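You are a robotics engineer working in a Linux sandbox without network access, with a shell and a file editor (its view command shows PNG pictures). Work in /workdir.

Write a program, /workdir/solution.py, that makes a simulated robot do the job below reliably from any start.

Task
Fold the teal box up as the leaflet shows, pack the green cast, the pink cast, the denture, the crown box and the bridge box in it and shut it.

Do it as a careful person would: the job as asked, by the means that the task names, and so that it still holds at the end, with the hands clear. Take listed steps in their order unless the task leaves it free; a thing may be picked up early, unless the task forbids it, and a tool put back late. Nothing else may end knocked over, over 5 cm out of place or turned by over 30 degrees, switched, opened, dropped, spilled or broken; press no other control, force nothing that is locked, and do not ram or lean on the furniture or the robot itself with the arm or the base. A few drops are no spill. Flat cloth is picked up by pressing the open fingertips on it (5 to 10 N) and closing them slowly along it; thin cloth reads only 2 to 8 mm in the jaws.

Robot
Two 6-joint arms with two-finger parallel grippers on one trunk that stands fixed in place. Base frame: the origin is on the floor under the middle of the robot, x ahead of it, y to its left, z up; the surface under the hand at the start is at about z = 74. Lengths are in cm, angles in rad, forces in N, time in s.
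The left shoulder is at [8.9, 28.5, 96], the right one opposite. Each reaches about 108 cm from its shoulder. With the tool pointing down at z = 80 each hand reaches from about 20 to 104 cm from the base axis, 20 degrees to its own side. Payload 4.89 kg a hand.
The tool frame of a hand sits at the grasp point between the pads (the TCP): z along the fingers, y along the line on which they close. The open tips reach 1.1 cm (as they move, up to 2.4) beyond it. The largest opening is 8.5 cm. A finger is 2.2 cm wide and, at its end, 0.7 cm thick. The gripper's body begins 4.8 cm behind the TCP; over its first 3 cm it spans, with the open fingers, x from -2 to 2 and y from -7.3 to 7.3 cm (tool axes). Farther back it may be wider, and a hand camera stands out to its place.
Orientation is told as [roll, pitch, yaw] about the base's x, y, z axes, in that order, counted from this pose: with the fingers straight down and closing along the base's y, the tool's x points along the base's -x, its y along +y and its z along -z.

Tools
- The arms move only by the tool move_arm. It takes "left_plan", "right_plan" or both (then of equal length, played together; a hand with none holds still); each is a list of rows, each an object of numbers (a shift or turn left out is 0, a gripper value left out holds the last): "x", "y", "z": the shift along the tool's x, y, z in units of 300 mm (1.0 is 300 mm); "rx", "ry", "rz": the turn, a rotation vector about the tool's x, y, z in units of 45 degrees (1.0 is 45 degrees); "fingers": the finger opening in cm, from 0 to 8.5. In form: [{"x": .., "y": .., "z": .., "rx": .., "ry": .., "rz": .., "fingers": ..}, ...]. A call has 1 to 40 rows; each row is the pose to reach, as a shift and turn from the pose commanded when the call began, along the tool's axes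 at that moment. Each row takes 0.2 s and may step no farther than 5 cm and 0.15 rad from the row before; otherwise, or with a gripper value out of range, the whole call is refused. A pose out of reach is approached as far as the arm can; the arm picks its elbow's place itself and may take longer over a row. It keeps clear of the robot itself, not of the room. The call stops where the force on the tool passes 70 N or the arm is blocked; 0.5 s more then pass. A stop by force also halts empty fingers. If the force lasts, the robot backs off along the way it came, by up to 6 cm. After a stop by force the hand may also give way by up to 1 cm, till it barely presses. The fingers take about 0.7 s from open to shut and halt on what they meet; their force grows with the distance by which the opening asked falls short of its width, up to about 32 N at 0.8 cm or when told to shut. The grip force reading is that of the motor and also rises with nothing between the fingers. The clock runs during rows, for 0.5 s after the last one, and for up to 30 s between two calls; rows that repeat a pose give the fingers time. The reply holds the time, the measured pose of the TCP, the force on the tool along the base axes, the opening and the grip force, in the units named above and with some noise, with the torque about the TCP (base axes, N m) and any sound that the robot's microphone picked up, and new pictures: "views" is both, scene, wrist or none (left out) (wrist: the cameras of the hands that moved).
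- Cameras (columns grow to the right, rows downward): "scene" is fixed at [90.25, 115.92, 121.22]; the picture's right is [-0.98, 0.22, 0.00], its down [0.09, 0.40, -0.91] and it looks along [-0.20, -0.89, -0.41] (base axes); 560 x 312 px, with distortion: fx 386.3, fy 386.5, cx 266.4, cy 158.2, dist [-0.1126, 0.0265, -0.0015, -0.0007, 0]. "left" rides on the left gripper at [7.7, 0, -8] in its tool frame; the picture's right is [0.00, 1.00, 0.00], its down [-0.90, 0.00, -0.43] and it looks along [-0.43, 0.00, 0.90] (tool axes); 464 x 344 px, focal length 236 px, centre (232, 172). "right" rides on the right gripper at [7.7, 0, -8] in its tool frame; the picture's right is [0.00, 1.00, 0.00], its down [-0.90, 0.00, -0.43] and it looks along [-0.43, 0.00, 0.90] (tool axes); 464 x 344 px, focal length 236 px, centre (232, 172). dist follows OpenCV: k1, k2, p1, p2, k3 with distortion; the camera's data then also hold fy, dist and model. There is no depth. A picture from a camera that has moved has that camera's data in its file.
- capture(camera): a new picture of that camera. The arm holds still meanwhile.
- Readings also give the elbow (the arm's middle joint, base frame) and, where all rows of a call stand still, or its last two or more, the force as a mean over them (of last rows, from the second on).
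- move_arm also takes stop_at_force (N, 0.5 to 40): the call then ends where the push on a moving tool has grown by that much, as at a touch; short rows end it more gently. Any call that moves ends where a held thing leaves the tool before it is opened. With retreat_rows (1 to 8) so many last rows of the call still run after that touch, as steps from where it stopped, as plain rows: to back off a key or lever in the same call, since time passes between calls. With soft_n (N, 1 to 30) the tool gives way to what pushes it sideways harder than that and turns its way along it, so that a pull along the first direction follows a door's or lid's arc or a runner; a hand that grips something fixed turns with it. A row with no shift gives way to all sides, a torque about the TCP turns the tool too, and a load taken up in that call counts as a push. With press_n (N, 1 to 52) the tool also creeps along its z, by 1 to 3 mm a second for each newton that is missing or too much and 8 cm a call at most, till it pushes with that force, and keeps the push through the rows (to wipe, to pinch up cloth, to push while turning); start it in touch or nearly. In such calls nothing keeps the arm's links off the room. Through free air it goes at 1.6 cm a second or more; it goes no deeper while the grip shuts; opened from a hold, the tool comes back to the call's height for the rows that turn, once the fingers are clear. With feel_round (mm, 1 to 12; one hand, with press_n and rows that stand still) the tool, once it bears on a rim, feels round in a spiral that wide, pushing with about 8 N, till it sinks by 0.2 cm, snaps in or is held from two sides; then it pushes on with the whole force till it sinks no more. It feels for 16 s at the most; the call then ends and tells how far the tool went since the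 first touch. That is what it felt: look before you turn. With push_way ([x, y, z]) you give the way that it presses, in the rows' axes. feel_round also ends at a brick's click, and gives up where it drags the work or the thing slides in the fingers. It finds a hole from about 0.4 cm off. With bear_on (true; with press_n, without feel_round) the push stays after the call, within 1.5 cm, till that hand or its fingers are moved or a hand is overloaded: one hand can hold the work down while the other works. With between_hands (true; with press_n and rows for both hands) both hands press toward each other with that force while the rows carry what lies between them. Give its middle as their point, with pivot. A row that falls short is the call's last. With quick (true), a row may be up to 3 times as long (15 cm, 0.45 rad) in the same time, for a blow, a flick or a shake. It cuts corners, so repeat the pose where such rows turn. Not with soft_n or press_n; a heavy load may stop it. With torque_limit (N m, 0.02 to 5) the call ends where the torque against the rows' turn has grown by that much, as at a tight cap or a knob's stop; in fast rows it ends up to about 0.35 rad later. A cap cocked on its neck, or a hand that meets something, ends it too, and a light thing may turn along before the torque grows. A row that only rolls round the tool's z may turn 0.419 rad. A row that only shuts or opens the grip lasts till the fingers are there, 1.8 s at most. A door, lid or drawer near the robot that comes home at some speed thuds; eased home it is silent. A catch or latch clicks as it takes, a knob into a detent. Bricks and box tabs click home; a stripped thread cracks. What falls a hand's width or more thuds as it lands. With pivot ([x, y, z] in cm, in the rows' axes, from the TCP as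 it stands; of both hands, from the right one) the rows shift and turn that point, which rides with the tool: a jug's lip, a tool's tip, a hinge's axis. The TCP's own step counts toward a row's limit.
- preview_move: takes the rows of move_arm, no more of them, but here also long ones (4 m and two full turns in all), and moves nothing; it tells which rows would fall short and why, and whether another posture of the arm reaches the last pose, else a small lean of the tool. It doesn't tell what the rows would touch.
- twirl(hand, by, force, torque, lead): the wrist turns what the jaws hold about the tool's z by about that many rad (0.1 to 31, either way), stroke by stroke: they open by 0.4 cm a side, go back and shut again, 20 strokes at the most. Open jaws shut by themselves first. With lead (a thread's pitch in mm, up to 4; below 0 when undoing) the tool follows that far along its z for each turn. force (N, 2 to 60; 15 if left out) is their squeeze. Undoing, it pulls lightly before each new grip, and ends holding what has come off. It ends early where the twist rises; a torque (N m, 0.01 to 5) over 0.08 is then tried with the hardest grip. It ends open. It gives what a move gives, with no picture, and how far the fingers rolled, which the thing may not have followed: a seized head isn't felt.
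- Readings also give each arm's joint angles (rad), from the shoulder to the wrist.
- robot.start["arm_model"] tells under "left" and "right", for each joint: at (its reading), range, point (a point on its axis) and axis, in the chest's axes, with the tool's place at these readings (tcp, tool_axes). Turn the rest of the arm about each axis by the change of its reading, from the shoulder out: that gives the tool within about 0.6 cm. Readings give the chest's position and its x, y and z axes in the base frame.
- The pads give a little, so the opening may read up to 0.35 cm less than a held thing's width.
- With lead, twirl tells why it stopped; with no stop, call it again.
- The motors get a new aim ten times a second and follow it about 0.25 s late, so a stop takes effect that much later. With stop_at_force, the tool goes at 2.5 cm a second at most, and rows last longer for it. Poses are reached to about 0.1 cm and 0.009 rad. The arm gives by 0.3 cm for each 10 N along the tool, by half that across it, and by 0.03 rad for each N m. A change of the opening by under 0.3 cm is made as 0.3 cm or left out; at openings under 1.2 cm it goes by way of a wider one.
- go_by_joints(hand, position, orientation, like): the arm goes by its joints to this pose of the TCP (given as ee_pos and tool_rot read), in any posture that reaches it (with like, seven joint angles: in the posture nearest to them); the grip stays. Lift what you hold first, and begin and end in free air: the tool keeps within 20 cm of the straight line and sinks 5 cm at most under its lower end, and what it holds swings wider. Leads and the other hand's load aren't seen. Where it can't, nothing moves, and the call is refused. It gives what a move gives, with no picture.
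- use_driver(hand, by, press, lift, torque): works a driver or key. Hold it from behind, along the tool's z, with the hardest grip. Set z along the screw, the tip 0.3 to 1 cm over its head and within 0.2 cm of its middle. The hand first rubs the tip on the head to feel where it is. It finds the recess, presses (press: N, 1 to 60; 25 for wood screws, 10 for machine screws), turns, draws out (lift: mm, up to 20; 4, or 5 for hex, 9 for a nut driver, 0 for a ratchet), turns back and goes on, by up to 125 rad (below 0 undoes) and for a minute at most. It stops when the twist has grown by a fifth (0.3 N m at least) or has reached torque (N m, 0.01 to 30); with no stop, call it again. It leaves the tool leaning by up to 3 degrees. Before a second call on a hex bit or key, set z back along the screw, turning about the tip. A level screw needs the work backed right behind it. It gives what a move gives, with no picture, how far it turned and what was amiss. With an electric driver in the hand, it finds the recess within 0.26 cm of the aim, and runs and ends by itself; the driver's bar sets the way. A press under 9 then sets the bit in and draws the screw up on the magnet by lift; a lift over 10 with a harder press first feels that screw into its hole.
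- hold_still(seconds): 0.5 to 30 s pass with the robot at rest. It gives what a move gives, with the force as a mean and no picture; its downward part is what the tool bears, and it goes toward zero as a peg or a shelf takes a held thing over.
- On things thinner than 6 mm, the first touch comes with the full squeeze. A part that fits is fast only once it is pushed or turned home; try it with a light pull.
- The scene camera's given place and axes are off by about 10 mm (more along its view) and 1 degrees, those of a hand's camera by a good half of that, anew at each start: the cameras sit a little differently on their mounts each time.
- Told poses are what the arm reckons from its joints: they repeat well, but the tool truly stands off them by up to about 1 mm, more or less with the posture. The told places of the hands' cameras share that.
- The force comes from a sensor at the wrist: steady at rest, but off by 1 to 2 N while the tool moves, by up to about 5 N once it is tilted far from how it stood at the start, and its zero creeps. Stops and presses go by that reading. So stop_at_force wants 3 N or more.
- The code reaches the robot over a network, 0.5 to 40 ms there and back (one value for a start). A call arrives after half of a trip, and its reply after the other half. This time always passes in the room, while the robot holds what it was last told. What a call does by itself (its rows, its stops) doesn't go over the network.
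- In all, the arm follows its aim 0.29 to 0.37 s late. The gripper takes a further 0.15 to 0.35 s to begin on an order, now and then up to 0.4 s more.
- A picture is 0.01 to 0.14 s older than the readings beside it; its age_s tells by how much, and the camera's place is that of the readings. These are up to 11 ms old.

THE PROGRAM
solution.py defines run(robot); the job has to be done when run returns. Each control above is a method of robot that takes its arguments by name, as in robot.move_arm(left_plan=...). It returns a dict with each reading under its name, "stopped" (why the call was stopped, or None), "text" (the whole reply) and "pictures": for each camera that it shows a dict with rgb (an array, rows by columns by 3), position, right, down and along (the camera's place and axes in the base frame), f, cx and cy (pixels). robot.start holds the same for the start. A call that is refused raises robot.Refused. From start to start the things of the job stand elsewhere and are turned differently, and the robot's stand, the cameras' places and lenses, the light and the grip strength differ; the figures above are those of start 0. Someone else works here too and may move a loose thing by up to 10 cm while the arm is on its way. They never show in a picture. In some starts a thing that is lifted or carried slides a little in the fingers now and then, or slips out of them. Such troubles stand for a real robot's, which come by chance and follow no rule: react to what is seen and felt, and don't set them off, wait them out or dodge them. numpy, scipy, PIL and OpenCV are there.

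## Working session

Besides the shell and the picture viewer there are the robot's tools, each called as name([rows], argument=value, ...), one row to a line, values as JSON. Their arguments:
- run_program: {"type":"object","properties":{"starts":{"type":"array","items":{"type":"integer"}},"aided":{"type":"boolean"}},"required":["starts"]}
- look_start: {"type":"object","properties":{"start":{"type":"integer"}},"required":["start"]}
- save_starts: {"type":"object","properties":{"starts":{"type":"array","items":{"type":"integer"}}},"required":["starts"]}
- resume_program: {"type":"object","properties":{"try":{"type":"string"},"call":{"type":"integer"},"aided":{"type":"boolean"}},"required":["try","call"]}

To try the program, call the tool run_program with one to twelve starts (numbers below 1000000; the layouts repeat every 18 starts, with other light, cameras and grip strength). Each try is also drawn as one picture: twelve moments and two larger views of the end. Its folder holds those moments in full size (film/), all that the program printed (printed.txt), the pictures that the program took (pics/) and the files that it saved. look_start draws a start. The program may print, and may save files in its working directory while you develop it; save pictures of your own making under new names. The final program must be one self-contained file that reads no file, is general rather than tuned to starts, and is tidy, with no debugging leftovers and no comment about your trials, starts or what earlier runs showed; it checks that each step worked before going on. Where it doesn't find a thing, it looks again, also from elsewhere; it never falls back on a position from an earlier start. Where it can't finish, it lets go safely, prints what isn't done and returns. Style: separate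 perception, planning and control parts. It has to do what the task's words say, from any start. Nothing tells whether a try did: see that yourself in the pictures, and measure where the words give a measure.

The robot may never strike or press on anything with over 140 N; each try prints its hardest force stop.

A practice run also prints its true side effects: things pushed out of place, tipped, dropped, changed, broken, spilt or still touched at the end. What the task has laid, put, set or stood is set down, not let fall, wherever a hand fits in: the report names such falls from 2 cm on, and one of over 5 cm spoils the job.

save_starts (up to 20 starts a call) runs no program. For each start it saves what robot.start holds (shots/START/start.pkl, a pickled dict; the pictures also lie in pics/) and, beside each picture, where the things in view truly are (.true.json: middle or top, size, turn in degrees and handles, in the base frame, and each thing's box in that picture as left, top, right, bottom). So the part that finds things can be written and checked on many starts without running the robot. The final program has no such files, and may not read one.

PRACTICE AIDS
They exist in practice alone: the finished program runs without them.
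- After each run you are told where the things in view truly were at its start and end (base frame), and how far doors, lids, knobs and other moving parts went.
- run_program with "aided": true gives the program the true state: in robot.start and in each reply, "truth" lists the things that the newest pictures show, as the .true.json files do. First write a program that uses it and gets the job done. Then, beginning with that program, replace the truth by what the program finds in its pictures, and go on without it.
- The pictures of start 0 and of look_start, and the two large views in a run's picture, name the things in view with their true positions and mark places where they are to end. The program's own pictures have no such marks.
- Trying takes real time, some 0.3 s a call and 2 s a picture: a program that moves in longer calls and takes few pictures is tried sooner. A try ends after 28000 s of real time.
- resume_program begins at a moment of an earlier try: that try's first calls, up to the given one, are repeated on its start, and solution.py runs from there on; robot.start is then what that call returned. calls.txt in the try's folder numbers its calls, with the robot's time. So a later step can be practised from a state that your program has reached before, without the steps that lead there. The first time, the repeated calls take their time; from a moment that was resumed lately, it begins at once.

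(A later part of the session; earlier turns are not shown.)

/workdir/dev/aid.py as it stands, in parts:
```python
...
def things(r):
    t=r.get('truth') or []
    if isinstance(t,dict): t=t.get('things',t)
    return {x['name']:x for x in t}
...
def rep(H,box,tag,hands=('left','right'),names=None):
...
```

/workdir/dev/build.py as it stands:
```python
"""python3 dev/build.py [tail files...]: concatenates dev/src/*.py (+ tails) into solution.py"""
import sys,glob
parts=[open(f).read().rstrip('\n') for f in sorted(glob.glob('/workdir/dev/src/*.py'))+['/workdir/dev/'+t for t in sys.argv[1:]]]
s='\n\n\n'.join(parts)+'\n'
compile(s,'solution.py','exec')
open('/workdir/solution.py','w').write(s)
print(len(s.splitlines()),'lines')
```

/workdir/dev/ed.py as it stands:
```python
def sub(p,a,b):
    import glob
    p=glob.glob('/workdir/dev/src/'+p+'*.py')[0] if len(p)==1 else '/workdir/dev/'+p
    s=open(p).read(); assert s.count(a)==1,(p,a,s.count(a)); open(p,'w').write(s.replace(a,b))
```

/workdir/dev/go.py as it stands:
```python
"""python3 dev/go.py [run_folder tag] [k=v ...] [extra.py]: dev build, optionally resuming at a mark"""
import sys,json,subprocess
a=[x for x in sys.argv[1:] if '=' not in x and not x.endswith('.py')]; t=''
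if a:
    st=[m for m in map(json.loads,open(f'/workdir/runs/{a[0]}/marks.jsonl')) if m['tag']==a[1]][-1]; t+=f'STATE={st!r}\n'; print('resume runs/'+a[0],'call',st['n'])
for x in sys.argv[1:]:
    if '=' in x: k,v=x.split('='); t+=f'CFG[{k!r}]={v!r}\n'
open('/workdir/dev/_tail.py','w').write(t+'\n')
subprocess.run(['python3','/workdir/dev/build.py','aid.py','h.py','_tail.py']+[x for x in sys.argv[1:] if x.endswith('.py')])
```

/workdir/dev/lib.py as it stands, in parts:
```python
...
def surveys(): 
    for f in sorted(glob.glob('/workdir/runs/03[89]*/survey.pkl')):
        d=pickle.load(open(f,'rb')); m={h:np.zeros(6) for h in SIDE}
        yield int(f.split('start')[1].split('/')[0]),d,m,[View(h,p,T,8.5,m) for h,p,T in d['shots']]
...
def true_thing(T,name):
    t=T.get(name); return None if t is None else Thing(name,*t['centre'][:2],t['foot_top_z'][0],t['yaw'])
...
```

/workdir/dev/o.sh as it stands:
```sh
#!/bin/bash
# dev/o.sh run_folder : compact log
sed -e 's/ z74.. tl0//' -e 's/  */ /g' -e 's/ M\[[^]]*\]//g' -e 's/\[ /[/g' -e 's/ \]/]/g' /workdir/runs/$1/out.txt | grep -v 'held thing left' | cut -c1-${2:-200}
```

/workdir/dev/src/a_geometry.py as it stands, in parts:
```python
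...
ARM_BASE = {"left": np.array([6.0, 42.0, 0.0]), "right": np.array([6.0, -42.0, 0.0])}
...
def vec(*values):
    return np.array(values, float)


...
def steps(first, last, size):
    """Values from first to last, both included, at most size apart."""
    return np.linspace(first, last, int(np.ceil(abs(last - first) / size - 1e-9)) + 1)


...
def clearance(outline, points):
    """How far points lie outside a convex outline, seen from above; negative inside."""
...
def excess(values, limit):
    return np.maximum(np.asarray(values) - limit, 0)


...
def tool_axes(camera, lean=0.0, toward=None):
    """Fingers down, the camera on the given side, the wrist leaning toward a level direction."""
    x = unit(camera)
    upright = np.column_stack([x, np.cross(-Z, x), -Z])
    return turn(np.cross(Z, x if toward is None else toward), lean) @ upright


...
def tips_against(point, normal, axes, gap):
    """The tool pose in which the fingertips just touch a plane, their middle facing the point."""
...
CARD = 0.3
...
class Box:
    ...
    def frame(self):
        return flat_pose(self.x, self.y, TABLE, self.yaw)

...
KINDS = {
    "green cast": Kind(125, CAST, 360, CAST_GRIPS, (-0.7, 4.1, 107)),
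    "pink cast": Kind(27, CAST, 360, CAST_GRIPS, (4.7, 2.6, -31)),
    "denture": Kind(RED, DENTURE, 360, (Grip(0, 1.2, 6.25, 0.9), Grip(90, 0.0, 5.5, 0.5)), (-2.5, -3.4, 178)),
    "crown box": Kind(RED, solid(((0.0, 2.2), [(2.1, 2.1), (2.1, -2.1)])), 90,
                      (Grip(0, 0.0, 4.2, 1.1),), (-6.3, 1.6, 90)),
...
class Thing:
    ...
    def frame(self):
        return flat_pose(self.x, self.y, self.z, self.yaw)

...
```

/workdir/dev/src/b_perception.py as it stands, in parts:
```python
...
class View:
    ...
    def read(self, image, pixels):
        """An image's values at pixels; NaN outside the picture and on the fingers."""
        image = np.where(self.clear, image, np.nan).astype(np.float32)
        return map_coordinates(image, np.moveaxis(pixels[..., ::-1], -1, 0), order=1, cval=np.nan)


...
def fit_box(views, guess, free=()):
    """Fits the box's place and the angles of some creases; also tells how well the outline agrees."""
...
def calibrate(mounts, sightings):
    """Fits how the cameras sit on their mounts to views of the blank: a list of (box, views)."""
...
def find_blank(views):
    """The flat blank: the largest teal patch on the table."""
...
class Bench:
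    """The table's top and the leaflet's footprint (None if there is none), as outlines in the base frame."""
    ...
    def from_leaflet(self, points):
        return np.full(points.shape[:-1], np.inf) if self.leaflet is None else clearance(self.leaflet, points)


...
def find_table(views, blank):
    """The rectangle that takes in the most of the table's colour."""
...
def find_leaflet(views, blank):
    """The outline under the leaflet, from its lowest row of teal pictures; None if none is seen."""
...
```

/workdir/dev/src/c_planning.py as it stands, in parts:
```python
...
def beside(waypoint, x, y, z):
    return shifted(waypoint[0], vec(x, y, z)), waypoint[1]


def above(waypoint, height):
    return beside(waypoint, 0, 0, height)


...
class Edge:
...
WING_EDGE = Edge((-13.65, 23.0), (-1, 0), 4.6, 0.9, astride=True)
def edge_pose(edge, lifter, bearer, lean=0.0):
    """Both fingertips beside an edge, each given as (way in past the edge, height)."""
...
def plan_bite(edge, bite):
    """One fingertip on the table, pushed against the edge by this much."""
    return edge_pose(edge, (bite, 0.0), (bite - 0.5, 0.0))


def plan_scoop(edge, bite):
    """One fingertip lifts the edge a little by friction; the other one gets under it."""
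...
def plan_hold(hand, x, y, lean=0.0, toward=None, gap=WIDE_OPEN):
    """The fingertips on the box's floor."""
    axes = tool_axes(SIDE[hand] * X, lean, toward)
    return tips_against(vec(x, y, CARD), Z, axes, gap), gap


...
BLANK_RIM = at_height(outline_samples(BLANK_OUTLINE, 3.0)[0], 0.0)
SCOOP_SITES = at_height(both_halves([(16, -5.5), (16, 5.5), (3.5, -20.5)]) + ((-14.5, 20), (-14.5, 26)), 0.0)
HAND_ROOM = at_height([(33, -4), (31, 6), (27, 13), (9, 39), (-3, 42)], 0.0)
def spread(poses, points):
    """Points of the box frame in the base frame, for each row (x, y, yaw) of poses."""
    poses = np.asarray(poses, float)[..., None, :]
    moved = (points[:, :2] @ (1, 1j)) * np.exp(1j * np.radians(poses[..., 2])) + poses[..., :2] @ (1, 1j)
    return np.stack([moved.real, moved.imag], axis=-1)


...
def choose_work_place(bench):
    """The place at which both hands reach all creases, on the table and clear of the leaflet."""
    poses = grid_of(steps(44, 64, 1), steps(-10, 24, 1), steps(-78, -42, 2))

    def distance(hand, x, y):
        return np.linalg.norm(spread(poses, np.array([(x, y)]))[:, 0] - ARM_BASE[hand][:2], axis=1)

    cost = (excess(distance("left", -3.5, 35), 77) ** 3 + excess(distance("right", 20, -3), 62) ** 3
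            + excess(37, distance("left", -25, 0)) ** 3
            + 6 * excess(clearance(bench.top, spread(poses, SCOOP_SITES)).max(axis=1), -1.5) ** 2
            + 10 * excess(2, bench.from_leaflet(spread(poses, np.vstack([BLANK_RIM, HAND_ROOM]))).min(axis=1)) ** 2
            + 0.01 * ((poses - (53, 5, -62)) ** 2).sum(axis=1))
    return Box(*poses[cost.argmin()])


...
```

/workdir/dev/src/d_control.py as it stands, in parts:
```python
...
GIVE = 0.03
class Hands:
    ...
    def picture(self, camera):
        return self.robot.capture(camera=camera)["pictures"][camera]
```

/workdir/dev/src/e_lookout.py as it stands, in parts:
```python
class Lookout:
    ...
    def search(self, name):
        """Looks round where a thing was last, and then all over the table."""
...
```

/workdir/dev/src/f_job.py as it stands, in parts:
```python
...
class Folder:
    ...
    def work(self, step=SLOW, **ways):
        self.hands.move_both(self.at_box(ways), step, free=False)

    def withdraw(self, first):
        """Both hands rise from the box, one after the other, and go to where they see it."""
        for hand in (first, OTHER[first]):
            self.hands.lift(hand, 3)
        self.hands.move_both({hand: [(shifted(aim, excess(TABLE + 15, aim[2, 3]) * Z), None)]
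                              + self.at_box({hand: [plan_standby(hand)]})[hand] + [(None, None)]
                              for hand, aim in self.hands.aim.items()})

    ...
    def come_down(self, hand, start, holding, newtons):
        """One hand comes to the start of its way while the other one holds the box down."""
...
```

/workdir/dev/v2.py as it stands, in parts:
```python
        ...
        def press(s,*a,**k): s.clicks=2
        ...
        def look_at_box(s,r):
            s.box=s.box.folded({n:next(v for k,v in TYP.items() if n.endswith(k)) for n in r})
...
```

run_program(starts=[102], aided=true)

```text
start 102: the program ran to its end; ended at 23 s after 1302 calls; force stops 0; side effects: none; picture: runs/051_start102/film.png
truly, at the start (base frame, cm): teal box middle [75.7, 22.2, 74.1], turned -31.0 degrees; green cast middle [107.9, 60.7, 75.3], turned -25.0 degrees; teal box inside top [75.8, 22.4, 74.3], turned -31.0 degrees; pink cast middle [97.4, 54.1, 75.3], turned -103.0 degrees; denture middle [66.9, -14.9, 75.0], turned 86.0 degrees; crown box middle [56.1, -1.1, 75.1], turned -161.0 degrees; bridge box middle [53.3, 10.8, 75.1], turned 155.0 degrees; teal box left side middle [65.1, 28.7, 74.1], turned to 0.0 degrees (shut 90.0, open 0.0); teal box left back ear middle [70.7, 37.9, 74.1], turned to 0.0 degrees (shut 90.0, open 0.0); teal box left front ear middle [59.5, 19.5, 74.1], turned to -0.0 degrees (shut 90.0, open 0.0); teal box inner wall middle [66.8, 7.7, 74.1], turned to -0.0 degrees (shut 90.0, open 0.0); teal box left lid wing middle [77.3, 46.6, 74.1], turned to 0.0 degrees (shut 90.0, open 0.0); teal box wall top middle [68.4, 10.3, 74.1], turned to -0.0 degrees (shut 90.0, open 0.0); teal box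 back wall middle [81.4, 31.6, 74.1], turned to -0.0 degrees (shut 90.0, open 0.0); teal box front wall middle [70.0, 12.9, 74.1], turned to -0.0 degrees (shut 90.0, open 0.0); teal box right front ear middle [80.7, 6.6, 74.1], turned to -0.0 degrees (shut 90.0, open 0.0)
truly, at the end (base frame, cm): teal box middle [75.7, 22.2, 74.1], turned -31.0 degrees; green cast middle [107.9, 60.7, 75.3], turned -25.0 degrees; teal box inside top [75.8, 22.4, 74.3], turned -31.0 degrees; pink cast middle [97.4, 54.1, 75.3], turned -103.0 degrees; denture middle [66.9, -14.9, 75.0], turned 86.0 degrees; crown box middle [56.1, -1.1, 75.1], turned -161.0 degrees; bridge box middle [53.3, 10.8, 75.1], turned 155.0 degrees; teal box left front ear middle [59.5, 19.5, 74.1], turned to -0.0 degrees (shut 90.0, open 0.0); teal box inner wall middle [66.8, 7.7, 74.1], turned to -0.0 degrees (shut 90.0, open 0.0); teal box wall top middle [68.4, 10.3, 74.1], turned to -0.0 degrees (shut 90.0, open 0.0); teal box left side middle [65.1, 28.7, 74.1], turned to 0.0 degrees (shut 90.0, open 0.0); teal box right front ear middle [80.7, 6.6, 74.1], turned to -0.0 degrees (shut 90.0, open 0.0); teal box front wall middle [70.0, 12.9, 74.1], turned to -0.0 degrees (shut 90.0, open 0.0); teal box left back ear middle [70.7, 37.9, 74.1], turned to 0.0 degrees (shut 90.0, open 0.0); teal box right side middle [86.3, 15.8, 74.1], turned to 0.0 degrees (shut 90.0, open 0.0); teal box back wall middle [81.4, 31.6, 74.1], turned to -0.0 degrees (shut 90.0, open 0.0)
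truly, parts that move: teal box left side turns from 90 (shut) to 0 (open) degrees: 0 at the start, 0 to 0 on the way, 0 at the end; teal box left back ear turns from 90 (shut) to 0 (open) degrees: 0 at the start, 0 to 0 on the way, 0 at the end; teal box left front ear turns from 90 (shut) to 0 (open) degrees: -0 at the start, -0 to -0 on the way, -0 at the end; teal box inner wall turns from 90 (shut) to 0 (open) degrees: -0 at the start, -0 to -0 on the way, -0 at the end; teal box left lid wing turns from 90 (shut) to 0 (open) degrees: 0 at the start, 0 to 0 on the way, 0 at the end; teal box wall top turns from 90 (shut) to 0 (open) degrees: -0 at the start, -0 to -0 on the way, -0 at the end; teal box back wall turns from 90 (shut) to 0 (open) degrees: -0 at the start, -0 to -0 on the way, -0 at the end; teal box front wall turns from 90 (shut) to 0 (open) degrees: -0 at the start, -0 to -0 on the way, -0 at the end
```

```bash
cd /workdir; cat > /tmp/t.py <<'E'
import re,sys
R={}
for l in open(sys.argv[1]).read().splitlines()[1:]:
    m=re.match(r'\((.*?)\) ?(.*)',l); p=eval(m.group(1)); o=''
    for part in m.group(2).split(' || '):
        if not part: continue
        t=part.split('+')[0]; k='F' if 'front wall' in t else 'P' if 'flap' in t else 'S' if 'shut' in t else 'W' if 'wings' in t else 'E' if 'ear' in t else 'D'
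        o+=k+('b' if 'body' in part else 'r' if 'joint 3' in part else '?')+re.search(r':(l|r)',part).group(1)[0].upper()+re.search(r'row (\d+)',part).group(1)+' '
    R[p]=o or '.'
for x in sorted({p[0] for p in R}):
    for y in sorted({p[1] for p in R}):
        print(x,y,' | '.join(f'{w}: {R[x,y,w]}' for w in sorted({p[2] for p in R})))
E
cp /tmp/t.py dev/map2.py; python3 dev/map2.py runs/051_start102/out.txt
```

```text
47 -5 -74: FbR16  | -66: FbR16  | -58: FbR16  | -50: FbR16  | -42: FbR16 
47 0 -74: FbR16  | -66: . | -58: . | -50: FbR16  | -42: FbR16 
47 6 -74: FbR16  | -66: . | -58: . | -50: . | -42: .
47 12 -74: FbR16  | -66: . | -58: DbL11  | -50: DbL11  | -42: DbL11 
47 17 -74: FbR16  | -66: SbL33  | -58: DbL11 SbL33  | -50: DbL11 SbL33  | -42: DbL11 SrR24 
51 -5 -74: . | -66: . | -58: FbR16  | -50: FbR16  | -42: FbR16 
51 0 -74: . | -66: . | -58: . | -50: . | -42: .
51 6 -74: . | -66: . | -58: . | -50: . | -42: .
51 12 -74: . | -66: . | -58: . | -50: . | -42: SrR24 
51 17 -74: . | -66: . | -58: . | -50: DbL11 SrR24  | -42: DbL11 SrR24 
55 -5 -74: PrL8 SrL9  | -66: . | -58: . | -50: . | -42: .
55 0 -74: PrL8 SrL9  | -66: . | -58: . | -50: . | -42: .
55 6 -74: SrL10  | -66: . | -58: . | -50: . | -42: SrR24 
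55 12 -74: . | -66: . | -58: . | -50: SrR24  | -42: SrR24 
55 17 -74: . | -66: . | -58: SrR24  | -50: SrR24  | -42: WrR28 SrR23 
59 -5 -74: PrL6 SrL8 SrL3  | -66: SrL9  | -58: . | -50: . | -42: .
59 0 -74: PrL6 SrL8 SrL17  | -66: SrL10  | -58: . | -50: . | -42: SrR24 
59 6 -74: PrL6 SrL9  | -66: SrL10  | -58: . | -50: SrR24  | -42: SrR24 
59 12 -74: PrL6 SrL9  | -66: . | -58: SrR24  | -50: SrR23  | -42: WrR28 SrR23 
59 17 -74: PrL6 SrL9  | -66: SrR24  | -58: SrR23  | -50: ErR8 SrR23  | -42: ErR3 WrR28 SrR23 
```

```bash
cd /workdir/dev; cat > /tmp/e.py <<'E'
exec(open('/workdir/dev/ed.py').read())
sub('c','''            + excess(37, distance("left", -25, 0)) ** 3
''','''            + excess(37, distance("left", -25, 0)) ** 3 + excess(31, distance("right", 0, -33)) ** 3
''')
sub('c','steps(44, 64, 1), steps(-10, 24, 1)','steps(50, 64, 1), steps(-10, 24, 1)')
E
python3 /tmp/e.py; cat > s3.py <<'E'
exec(open('/workdir/dev/lib.py').read())
import json,os
if not os.path.exists('/workdir/dev/benches.pkl'):
    B={}
    for s,d,m,V in surveys():
        b=find_blank(V); b=calibrate(m,[(fit_box(V,b),V)])[0]; B[s%18]=(find_table(V,b),find_leaflet(V,b),vars(b),{n:vars(true_thing(d['truth'],n)) for n in KINDS if n in d['truth']})
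    pickle.dump(B,open('/workdir/dev/benches.pkl','wb'))
B=pickle.load(open('/workdir/dev/benches.pkl','rb'))
for k in sorted(B):
    bench=Bench(*B[k][:2]); w=choose_work_place(bench); P=[(w.x,w.y,w.yaw)]
    D=lambda h,x,y:np.linalg.norm(spread(P,np.array([(x,y)]))[0,0]-ARM_BASE[h][:2])
    print(k,P,np.round([81-D('left',-3.5,35),66-D('right',20,-3),D('left',-25,0)-33,D('right',0,-33)-27]),'edge',round(-clearance(bench.top,spread(P,SCOOP_SITES)).max(),1),'leaf',round(bench.from_leaflet(spread(P,np.vstack([BLANK_RIM,HAND_ROOM]))).min(),1),len(B[k][3]))
E
python3 s3.py
```

```text
0 [(np.float64(52.0), np.float64(5.0), np.float64(-62.0))] [4. 6. 4. 9.] edge 2.0 leaf 4.1 5
1 [(np.float64(54.0), np.float64(0.0), np.float64(-56.0))] [3. 5. 7. 4.] edge 1.9 leaf 3.9 5
2 [(np.float64(52.0), np.float64(4.0), np.float64(-60.0))] [4. 6. 4. 7.] edge 1.9 leaf 3.3 5
3 [(np.float64(53.0), np.float64(-1.0), np.float64(-60.0))] [2. 7. 8. 4.] edge 0.4 leaf 1.7 5
6 [(np.float64(54.0), np.float64(0.0), np.float64(-56.0))] [3. 5. 7. 4.] edge 1.7 leaf 9.1 5
7 [(np.float64(54.0), np.float64(0.0), np.float64(-56.0))] [3. 5. 7. 4.] edge 1.7 leaf 6.6 5
10 [(np.float64(52.0), np.float64(13.0), np.float64(-60.0))] [ 6.  1.  1. 15.] edge 0.5 leaf -0.3 5
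11 [(np.float64(54.0), np.float64(0.0), np.float64(-54.0))] [4. 4. 7. 4.] edge 1.3 leaf 11.5 5
15 [(np.float64(54.0), np.float64(0.0), np.float64(-54.0))] [4. 4. 7. 4.] edge 1.3 leaf 6.8 5
16 [(np.float64(52.0), np.float64(4.0), np.float64(-60.0))] [4. 6. 4. 7.] edge 2.0 leaf 6.9 5
```

```bash
cd /workdir; cat > dev/v3.py <<'E'
def main(job,tag):
    H=job.hands; L=job.lookout; F=job.folder; edge=WING_EDGE; hand='left'
    N=['left wing','lid','back wall']
    def R(t):
        H.picture('left'); T=things(H.robot.last); f=H.robot.last; H.robot.last={**H.reply,'truth':f['truth']}; rep(H,L.box.frame,t,['left'],N)
    for name,holding,force in VARS:
        print('=====',name,force)
        F.come_down(hand, plan_bite(edge, -0.7), holding, force)
        F.work(**{hand: [plan_bite(edge, -0.5)] * 3}); print('holder',np.round(H.force('right'),1)); R('start')
        unloaded, outward = H.force(hand), L.box.frame[:3, :3] @ vec(*edge.outward, 0)
        for bite in steps(0.2, 1.2, 0.25):
            F.work(**{hand: [plan_bite(edge, bite)] * 3})
            push = (H.force(hand) - unloaded) @ outward; print('  bite',bite,round(push,1))
            if push > 1.5:
                bite += (6 - push) / 20
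                break
        w=plan_scoop(edge,bite)
        for a,b in((0,1),(1,5),(5,8),(8,11),(11,13)):
            F.work(left=w[a:b]); R(f'{b}')
        F.work(left=[beside(w[-1],-2.5,0,0)]); F.withdraw('left'); L.look_at_box({'back wall':(0,30)})
wide=(tips_against(vec(0,4.3,CARD),Z,tool_axes(-Y,20),8.5),8.5)
VARS=[('now',plan_hold("right", 3.5, -0.5, 18, gap=6),30),('hard',plan_hold("right", 3.5, -0.5, 18, gap=6),48),('wide',wide,30)]
E
python3 dev/go.py 048_start110 backears v3.py
```

```text
2355 lines
resume runs/048_start110 call 276
```

resume_program(try="runs/048_start110", call=276, aided=true)

```text
start 110: the program ran to its end; ended at 631 s after 71 calls; force stops 0; side effects: none; picture: runs/052_start110/film.png
truly, at the start (base frame, cm): teal box middle [81.5, 36.2, 74.1], turned 167.0 degrees; green cast middle [107.4, 47.9, 75.3], turned 115.0 degrees; teal box inside top [81.4, 36.0, 74.3], turned 167.0 degrees; pink cast middle [101.0, 66.1, 75.3], turned -6.0 degrees; denture middle [59.1, 0.6, 75.0], turned 17.0 degrees; crown box middle [80.6, -10.5, 75.1], turned 133.0 degrees; bridge box middle [43.9, 4.3, 75.1], turned 37.0 degrees; teal box right front ear middle [71.8, 49.5, 74.1], turned to -0.0 degrees (shut 90.0, open 0.0); teal box right side middle [69.4, 39.0, 74.1], turned to 0.0 degrees (shut 90.0, open 0.0); teal box lid flap middle [74.4, 5.7, 74.1], turned to 0.0 degrees (shut 90.0, open 0.0); teal box right lid wing middle [65.5, 17.6, 74.1], turned to 0.0 degrees (shut 90.0, open 0.0); teal box right back ear middle [66.9, 28.5, 74.1], turned to 0.0 degrees (shut 90.0, open 0.0); teal box lid middle [76.6, 15.4, 74.1], turned to 0.0 degrees (shut 90.0, open 0.0); teal box front wall middle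 [83.9, 46.8, 74.1], turned to -0.0 degrees (shut 90.0, open 0.0); teal box wall top middle [84.6, 49.8, 74.1], turned to -0.0 degrees (shut 90.0, open 0.0); teal box inner wall middle [85.3, 52.8, 74.1], turned to -0.0 degrees (shut 90.0, open 0.0)
truly, at the end (base frame, cm): teal box middle [55.5, 4.6, 74.2], turned -52.0 degrees; green cast middle [68.6, -17.8, 75.3], turned 68.0 degrees; teal box inside top [55.7, 4.7, 74.3], turned -52.0 degrees; pink cast middle [56.1, -22.2, 75.3], turned -67.0 degrees; denture middle [69.1, -37.0, 75.0], turned 117.0 degrees; crown box middle [77.1, -29.1, 75.1], turned 120.0 degrees; bridge box middle [85.1, -21.0, 75.1], turned 31.0 degrees; teal box left side middle [49.6, 12.2, 76.9], turned to 90.1 degrees (shut 90.0, open 0.0); teal box right side middle [61.5, -3.0, 76.9], turned to 90.0 degrees (shut 90.0, open 0.0); teal box right back ear middle [66.0, 4.2, 76.9], turned to 85.9 degrees (shut 90.0, open 0.0); teal box left back ear middle [57.7, 14.8, 76.9], turned to 85.2 degrees (shut 90.0, open 0.0); teal box wall top middle [49.3, -0.3, 79.6], turned to 91.1 degrees (shut 90.0, open 0.0); teal box inner wall middle [49.6, 0.0, 76.9], turned to 88.2 degrees (shut 90.0, open 0.0); teal box front wall middle [49.1, -0.5, 76.9], turned to 89.5 degrees (shut 90.0, open 0.0); teal box back wall middle [64.1, 11.3, 74.1], turned to -0.0 degrees (shut 90.0, open 0.0); teal box right lid wing middle [79.6, 9.0, 74.2], turned to 0.2 degrees (shut 90.0, open 0.0)
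truly, parts that move: teal box right front ear turns from 90 (shut) to 0 (open) degrees: -0 at the start, -64.3 to 96 on the way, 89.6 at the end; teal box right side turns from 90 (shut) to 0 (open) degrees: 0 at the start, 0 to 156.6 on the way, 90 at the end; teal box lid flap turns from 90 (shut) to 0 (open) degrees: 0 at the start, 0 to 0.1 on the way, 0.1 at the end; teal box right lid wing turns from 90 (shut) to 0 (open) degrees: 0 at the start, 0 to 0.2 on the way, 0.2 at the end; teal box right back ear turns from 90 (shut) to 0 (open) degrees: 0 at the start, -64.2 to 147.6 on the way, 85.9 at the end; teal box lid turns from 90 (shut) to 0 (open) degrees: 0 at the start, 0 to 0 on the way, -0 at the end; teal box front wall turns from 90 (shut) to 0 (open) degrees: -0 at the start, -0 to 90.9 on the way, 89.5 at the end; teal box wall top turns from 90 (shut) to 0 (open) degrees: -0 at the start, -0 to 98.4 on the way, 91.1 at the end
```

```bash
cd /workdir; dev/o.sh 052_start110 150
```

```text
===== now 30
holder [-5. 0.8 29.6]
[282] start t=564 box -0.08,-0.03,-0.1 |l [-15.47 22.83 0.04] F[0.2 -0.1 -0.2] g4.61 | LW=0 BW=0
 bite 0.2 4.7
[285] 1 t=566 box 0.04,0.05,-0.8 |l [-14.73 22.83 0.29] F[0. -0.3 -0.9] g4.61 | LW=-0 BW=0
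[287] 5 t=567 box 0.02,0.05,-0.7 |l [-14.65 22.85 0.51] F[-0.1 -0.1 -0.7] g4.61 | LW=-0 BW=0
[289] 8 t=568 box 0.04,0.07,-0.9 |l [-14.55 22.95 0.48] F[-3.6 0.9 -0.6] g4.64 | LW=-0 BW=0
[291] 11 t=570 box 0.05,0.08,-1.0 |l [-14.78 23.01 0.48] F[-2.4 -0.2 -0.1] g4.61 | LW=-0 BW=0
[293] 13 t=571 box 0.12,0.14,-1.4 |l [-14.58 23.19 0.7] F[-0.2 -0.1 0.] g4.61 | LW=1 BW=0
[300 t=577] look box 55.2,4.6,-50.2 err 0.08,0.06,0.1 | true LS=90 RS=90 LFE=90 RFE=90 LBE=85 RBE=86 FW=90 WT=91 IW=88 | seen 
===== hard 48
holder [-10.5 0.9 49.8]
[306] start t=590 box -0.07,-0.03,-0.1 |l [-15.56 22.94 0.] F[0.4 -0.3 -0.1] g4.61 | LW=1 BW=0
 bite 0.2 6.0
[309] 1 t=592 box 0.03,0.06,-0.9 |l [-14.82 22.83 0.21] F[0.3 0. -0.4] g4.61 | LW=1 BW=0
[311] 5 t=594 box 0.03,0.06,-0.9 |l [-14.74 22.92 0.48] F[0.3 -0.3 -0.6] g4.61 | LW=1 BW=0
[313] 8 t=595 box 0.04,0.08,-0.9 |l [-14.62 22.99 0.39] F[-2.4 0.1 -0.8] g4.61 | LW=0 BW=0
[315] 11 t=596 box 0.04,0.08,-0.9 |l [-14.87 23.14 0.41] F[-2.6 0.2 -0.2] g4.61 | LW=0 BW=0
[317] 13 t=598 box 0.11,0.15,-1.3 |l [-14.73 23.29 0.75] F[-3.8 0.9 -0.6] g4.64 | LW=1 BW=3
[324 t=604] look box 55.5,4.6,-51.4 err 0.10,0.05,0.2 | true LS=90 RS=90 LFE=90 RFE=90 LBE=85 RBE=86 FW=90 WT=91 IW=88 LW=1 | seen 
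===== wide 30
holder [-6.8 -4.1 30.1]
[330] start t=617 box -0.09,-0.02,-0.2 |l [-15.56 22.87 -0.06] F[0.1 -0.2 -0.1] g4.61 | LW=1 BW=0
 bite 0.2 7.2
[333] 1 t=619 box -0.03,0.05,-0.7 |l [-15.09 22.97 0.11] F[-5. 0.2 -0.6] g4.61 | LW=3 BW=1
[335] 5 t=621 box -0.03,0.05,-0.7 |l [-15.05 22.87 0.38] F[-5.6 0.9 -1.3] g4.61 | LW=3 BW=3
[337] 8 t=622 box -0.02,0.05,-0.7 |l [-14.79 23.09 0.37] F[-5.1 1.5 -0.8] g4.56 | LW=3 BW=3
[339] 11 t=623 box -0.03,0.06,-0.8 |l [-14.98 23.17 0.41] F[-2.4 0.8 -1.3] g4.61 | LW=3 BW=3
[341] 13 t=625 box -0.02,0.07,-0.9 |l [-14.74 23.17 0.65] F[-1.9 -0.6 -0.8] g4.61 | LW=2 BW=4
[347 t=631] look box 55.5,4.6,-51.9 err 0.09,0.07,0.1 | true LS=90 RS=90 LFE=90 RFE=90 LBE=85 RBE=86 FW=90 WT=91 IW=88 LW=1 | seen 
```

```bash
cd /workdir; cat > dev/v3.py <<'E'
def main(job,tag):
    H=job.hands; L=job.lookout; F=job.folder; edge=WING_EDGE; hand='left'
    N=['left wing','back wall']
    def R(t): rep(H,L.box.frame,t,['left'],N)
    for name,holding,force,dz,slow,more in VARS:
        print('=====',name,force,dz,slow,more)
        F.come_down(hand, plan_bite(edge, -0.7), holding, force); H.picture('left')
        lev=dz
        if dz is None:
            H.press(hand,4); lev=(H.aim[hand]-L.box.frame@plan_bite(edge,-.7)[0])[2,3]+3*GIVE; print('level',round(lev,2),np.round(H.force(hand),1))
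        W=lambda w:F.work(left=[above(p,lev) for p in w])
        W([plan_bite(edge, -0.5)] * 3); R('start')
        unloaded, outward = H.force(hand), L.box.frame[:3, :3] @ vec(*edge.outward, 0)
        for bite in steps(0.2, 1.2, 0.25):
            W([plan_bite(edge, bite)] * 3)
            push = (H.force(hand) - unloaded) @ outward; R(f'bite {bite}')
            if push > 1.5:
                bite += (6 - push) / 20
                break
        w=plan_scoop(edge,bite+more)
        if slow: W([edge_pose(edge,(bite+more*k/3,.12*k),(bite-.5,0)) for k in(1,2,3)]+w[:5])
        else: W(w[:5])
        R('lifted'); W(w[5:]); R('end')
        F.work(left=[beside(w[-1],-2.5,0,0)]); F.withdraw('left'); L.look_at_box({'back wall':(0,30)})
wide=(tips_against(vec(0,4.3,CARD),Z,tool_axes(-Y,14),8.5),8.5); now=plan_hold("right", 3.5, -0.5, 18, gap=6)
VARS=[('now',now,30,0,0,0),('now',now,30,None,0,0),('now',now,30,None,1,0),('now',now,30,None,1,.15),('now',now,30,0,1,.15),('wide',wide,30,.1,0,0)]
E
python3 dev/go.py 048_start110 backears v3.py
```

```text
2359 lines
resume runs/048_start110 call 276
```

resume_program(try="runs/048_start110", call=276, aided=true)

```text
start 110: the program ran to its end; ended at 717 s after 106 calls; force stops 0; side effects: none; picture: runs/053_start110/film.png
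truly, at the start (base frame, cm): teal box middle [81.5, 36.2, 74.1], turned 167.0 degrees; green cast middle [107.4, 47.9, 75.3], turned 115.0 degrees; teal box inside top [81.4, 36.0, 74.3], turned 167.0 degrees; pink cast middle [101.0, 66.1, 75.3], turned -6.0 degrees; denture middle [59.1, 0.6, 75.0], turned 17.0 degrees; crown box middle [80.6, -10.5, 75.1], turned 133.0 degrees; bridge box middle [43.9, 4.3, 75.1], turned 37.0 degrees; teal box right front ear middle [71.8, 49.5, 74.1], turned to -0.0 degrees (shut 90.0, open 0.0); teal box right side middle [69.4, 39.0, 74.1], turned to 0.0 degrees (shut 90.0, open 0.0); teal box lid flap middle [74.4, 5.7, 74.1], turned to 0.0 degrees (shut 90.0, open 0.0); teal box right lid wing middle [65.5, 17.6, 74.1], turned to 0.0 degrees (shut 90.0, open 0.0); teal box right back ear middle [66.9, 28.5, 74.1], turned to 0.0 degrees (shut 90.0, open 0.0); teal box lid middle [76.6, 15.4, 74.1], turned to 0.0 degrees (shut 90.0, open 0.0); teal box front wall middle [83.9, 46.8, 74.1], turned to -0.0 degrees (shut 90.0, open 0.0); teal box wall top middle [84.6, 49.8, 74.1], turned to -0.0 degrees (shut 90.0, open 0.0); teal box inner wall middle [85.3, 52.8, 74.1], turned to -0.0 degrees (shut 90.0, open 0.0)
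truly, at the end (base frame, cm): teal box middle [56.0, 4.5, 74.2], turned -54.0 degrees; green cast middle [68.6, -17.8, 75.3], turned 68.0 degrees; teal box inside top [56.1, 4.6, 74.3], turned -54.0 degrees; pink cast middle [56.1, -22.2, 75.3], turned -67.0 degrees; denture middle [69.1, -37.0, 75.0], turned 117.0 degrees; crown box middle [77.1, -29.1, 75.1], turned 120.0 degrees; bridge box middle [85.1, -21.0, 75.1], turned 31.0 degrees; teal box left side middle [50.3, 12.3, 76.9], turned to 90.1 degrees (shut 90.0, open 0.0); teal box right side middle [61.7, -3.3, 76.9], turned to 90.0 degrees (shut 90.0, open 0.0); teal box left back ear middle [58.5, 14.7, 76.9], turned to 85.2 degrees (shut 90.0, open 0.0); teal box right back ear middle [66.4, 3.8, 76.9], turned to 85.9 degrees (shut 90.0, open 0.0); teal box wall top middle [49.6, -0.1, 79.6], turned to 91.1 degrees (shut 90.0, open 0.0); teal box inner wall middle [49.9, 0.1, 76.9], turned to 88.2 degrees (shut 90.0, open 0.0); teal box front wall middle [49.4, -0.3, 76.9], turned to 89.5 degrees (shut 90.0, open 0.0); teal box back wall middle [64.8, 11.0, 74.2], turned to 0.0 degrees (shut 90.0, open 0.0); teal box left lid wing middle [66.8, 26.5, 74.2], turned to -0.0 degrees (shut 90.0, open 0.0)
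truly, parts that move: teal box right front ear turns from 90 (shut) to 0 (open) degrees: -0 at the start, -0 to -0 on the way, -0 at the end; teal box right side turns from 90 (shut) to 0 (open) degrees: 0 at the start, 0 to 90 on the way, 90 at the end; teal box lid flap turns from 90 (shut) to 0 (open) degrees: 0 at the start, 0 to 0.1 on the way, 0.1 at the end; teal box right lid wing turns from 90 (shut) to 0 (open) degrees: 0 at the start, 0 to 0.2 on the way, 0.2 at the end; teal box right back ear turns from 90 (shut) to 0 (open) degrees: 0 at the start, 0 to 85.9 on the way, 85.9 at the end; teal box lid turns from 90 (shut) to 0 (open) degrees: 0 at the start, 0 to 0 on the way, -0 at the end; teal box front wall turns from 90 (shut) to 0 (open) degrees: -0 at the start, -0 to 89.5 on the way, 89.5 at the end; teal box wall top turns from 90 (shut) to 0 (open) degrees: -0 at the start, -0 to 91.1 on the way, 91.1 at the end
```

```bash
cd /workdir; dev/o.sh 053_start110 110 | grep -v look
```

```text
===== now 30 0 0 0
[282] start t=564 box -0.09,-0.04,-0.1 |l [-15.52 22.85 0.05] F[0. -0.3 0.2] g4.61 | LW=0 BW=0
[283] bite 0.2 t=565 box -0.01,0.02,-0.7 |l [-14.87 22.92 0.14] F[-1.4 -0.1 2.4] g4.61 | LW=-0 BW=0
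[284] bite 0.45 t=566 box -0.01,0.02,-0.7 |l [-14.53 22.9 0.14] F[-1. -0.3 1.9] g4.61 | LW=-0 BW=0
[285] bite 0.7 t=567 box -0.01,0.02,-0.7 |l [-14.26 22.91 0.13] F[-1.2 -0.2 1.8] g4.61 | LW=-0 BW=0
[286] bite 0.95 t=568 box -0.01,0.02,-0.7 |l [-14.06 22.88 0.12] F[-1.1 -0.2 2.] g4.61 | LW=-0 BW=0
[287] bite 1.2 t=570 box 0.00,0.03,-0.7 |l [-13.83 22.86 0.13] F[-1.2 -0.4 1.9] g4.61 | LW=-0 BW=0
[288] lifted t=571 box 0.00,0.03,-0.7 |l [-13.8 22.92 0.57] F[-1. -1.1 1.4] g4.61 | LW=-0 BW=0
[289] end t=574 box 0.01,0.04,-0.6 |l [-13.68 23.21 0.75] F[-0.7 -0. -0.3] g4.61 | LW=-0 BW=0
===== now 30 None 0 0
level -0.2 [-1.6 0.7 6.9]
[303] start t=595 box -0.07,-0.05,-0.1 |l [-15.6 22.83 -0.15] F[-3. -0.9 4.7] g4.64 | LW=-0 BW=0
[304] bite 0.2 t=596 box -0.00,-0.01,-0.5 |l [-15.07 22.87 -0.17] F[-7. 0. 5.8] g4.64 | LW=-0 BW=0
[305] lifted t=598 box 0.06,0.07,-1.0 |l [-14.86 22.89 0.29] F[-4.6 1.2 2.4] g4.61 | LW=3 BW=3
[306] end t=600 box 0.12,0.14,-1.5 |l [-14.67 23.16 0.39] F[-2.9 1.2 1.] g4.64 | LW=1 BW=2
===== now 30 None 1 0
level -0.19 [0.1 -0.1 4.9]
[320] start t=620 box -0.08,-0.07,-0.2 |l [-15.6 22.79 -0.15] F[-2.5 0.5 3.7] g4.61 | LW=1 BW=0
[321] bite 0.2 t=622 box -0.01,0.00,-0.5 |l [-15.07 22.81 -0.17] F[-7.3 0.7 4.2] g4.61 | LW=1 BW=0
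[322] lifted t=624 box 0.03,0.04,-0.8 |l [-14.95 22.83 0.3] F[-5.8 1.1 3.7] g4.61 | LW=2 BW=3
[323] end t=626 box 0.09,0.08,-1.2 |l [-14.76 23.12 0.41] F[-3.4 1. 1.5] g4.64 | LW=1 BW=2
===== now 30 None 1 0.15
level -0.18 [0.6 0.3 4.2]
[337] start t=647 box -0.07,-0.07,-0.1 |l [-15.6 22.82 -0.16] F[-2.1 0.1 3.9] g4.64 | LW=1 BW=0
[338] bite 0.2 t=648 box -0.02,-0.04,-0.5 |l [-15.09 22.85 -0.17] F[-7.3 0.8 4.7] g4.64 | LW=1 BW=0
[339] lifted t=650 box 0.10,0.08,-1.0 |l [-14.82 22.9 0.25] F[-6.6 1. 3.4] g4.61 | LW=2 BW=3
[340] end t=653 box 0.16,0.13,-1.6 |l [-14.61 23.18 0.42] F[-1.9 0.8 1.7] g4.64 | LW=1 BW=2
===== now 30 0 1 0.15
[353] start t=673 box -0.03,-0.09,-0.2 |l [-15.47 22.97 0.04] F[0. 0.2 -0.6] g4.61 | LW=1 BW=0
[354] bite 0.2 t=674 box 0.04,-0.02,-0.8 |l [-14.78 22.89 0.1] F[-1.9 0.1 2.6] g4.61 | LW=-0 BW=0
[355] lifted t=676 box 0.04,-0.01,-0.8 |l [-14.4 22.94 0.51] F[-0.5 -0.9 0.6] g4.61 | LW=-0 BW=0
[356] end t=679 box 0.04,-0.01,-0.8 |l [-14.28 23.26 0.73] F[-0.5 0.2 -0.1] g4.61 | LW=-0 BW=0
===== wide 30 0.1 0 0
[369] start t=699 box -0.05,-0.05,-0.2 |l [-15.49 22.9 0.18] F[-0. 0.1 -0.6] g4.61 | LW=-0 BW=0
[370] bite 0.2 t=702 box -0.06,-0.04,-0.1 |l [-14.81 22.95 0.13] F[0.4 -0.3 -0.2] g4.61 | LW=-0 BW=0
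[371] bite 0.45 t=703 box -0.07,-0.04,-0.0 |l [-14.55 22.96 0.12] F[-0.9 0.4 0.8] g4.61 | LW=-0 BW=0
[372] bite 0.7 t=704 box -0.07,-0.04,-0.0 |l [-14.33 22.97 0.11] F[-1.2 0.1 1.1] g4.61 | LW=-0 BW=0
[373] bite 0.95 t=705 box -0.08,-0.03,0.0 |l [-14.07 22.97 0.12] F[-1. 0.1 1.1] g4.61 | LW=-0 BW=0
[374] bite 1.2 t=706 box -0.08,-0.03,0.0 |l [-13.75 22.98 0.13] F[-0.1 0.7 0.8] g4.61 | LW=-0 BW=0
[375] lifted t=708 box -0.10,-0.02,0.0 |l [-13.71 22.94 0.55] F[0.8 0.1 1.1] g4.64 | LW=-0 BW=0
[376] end t=711 box -0.10,-0.00,-0.1 |l [-13.66 23.24 0.78] F[-0.6 -0.2 -0.4] g4.61 | LW=-0 BW=0
```

```bash
cd /workdir; wc -l dev/src/*.py
```

```text
  338 dev/src/a_geometry.py
  417 dev/src/b_perception.py
  638 dev/src/c_planning.py
  148 dev/src/d_control.py
  136 dev/src/e_lookout.py
  481 dev/src/f_job.py
   12 dev/src/g_run.py
 2170 total
```

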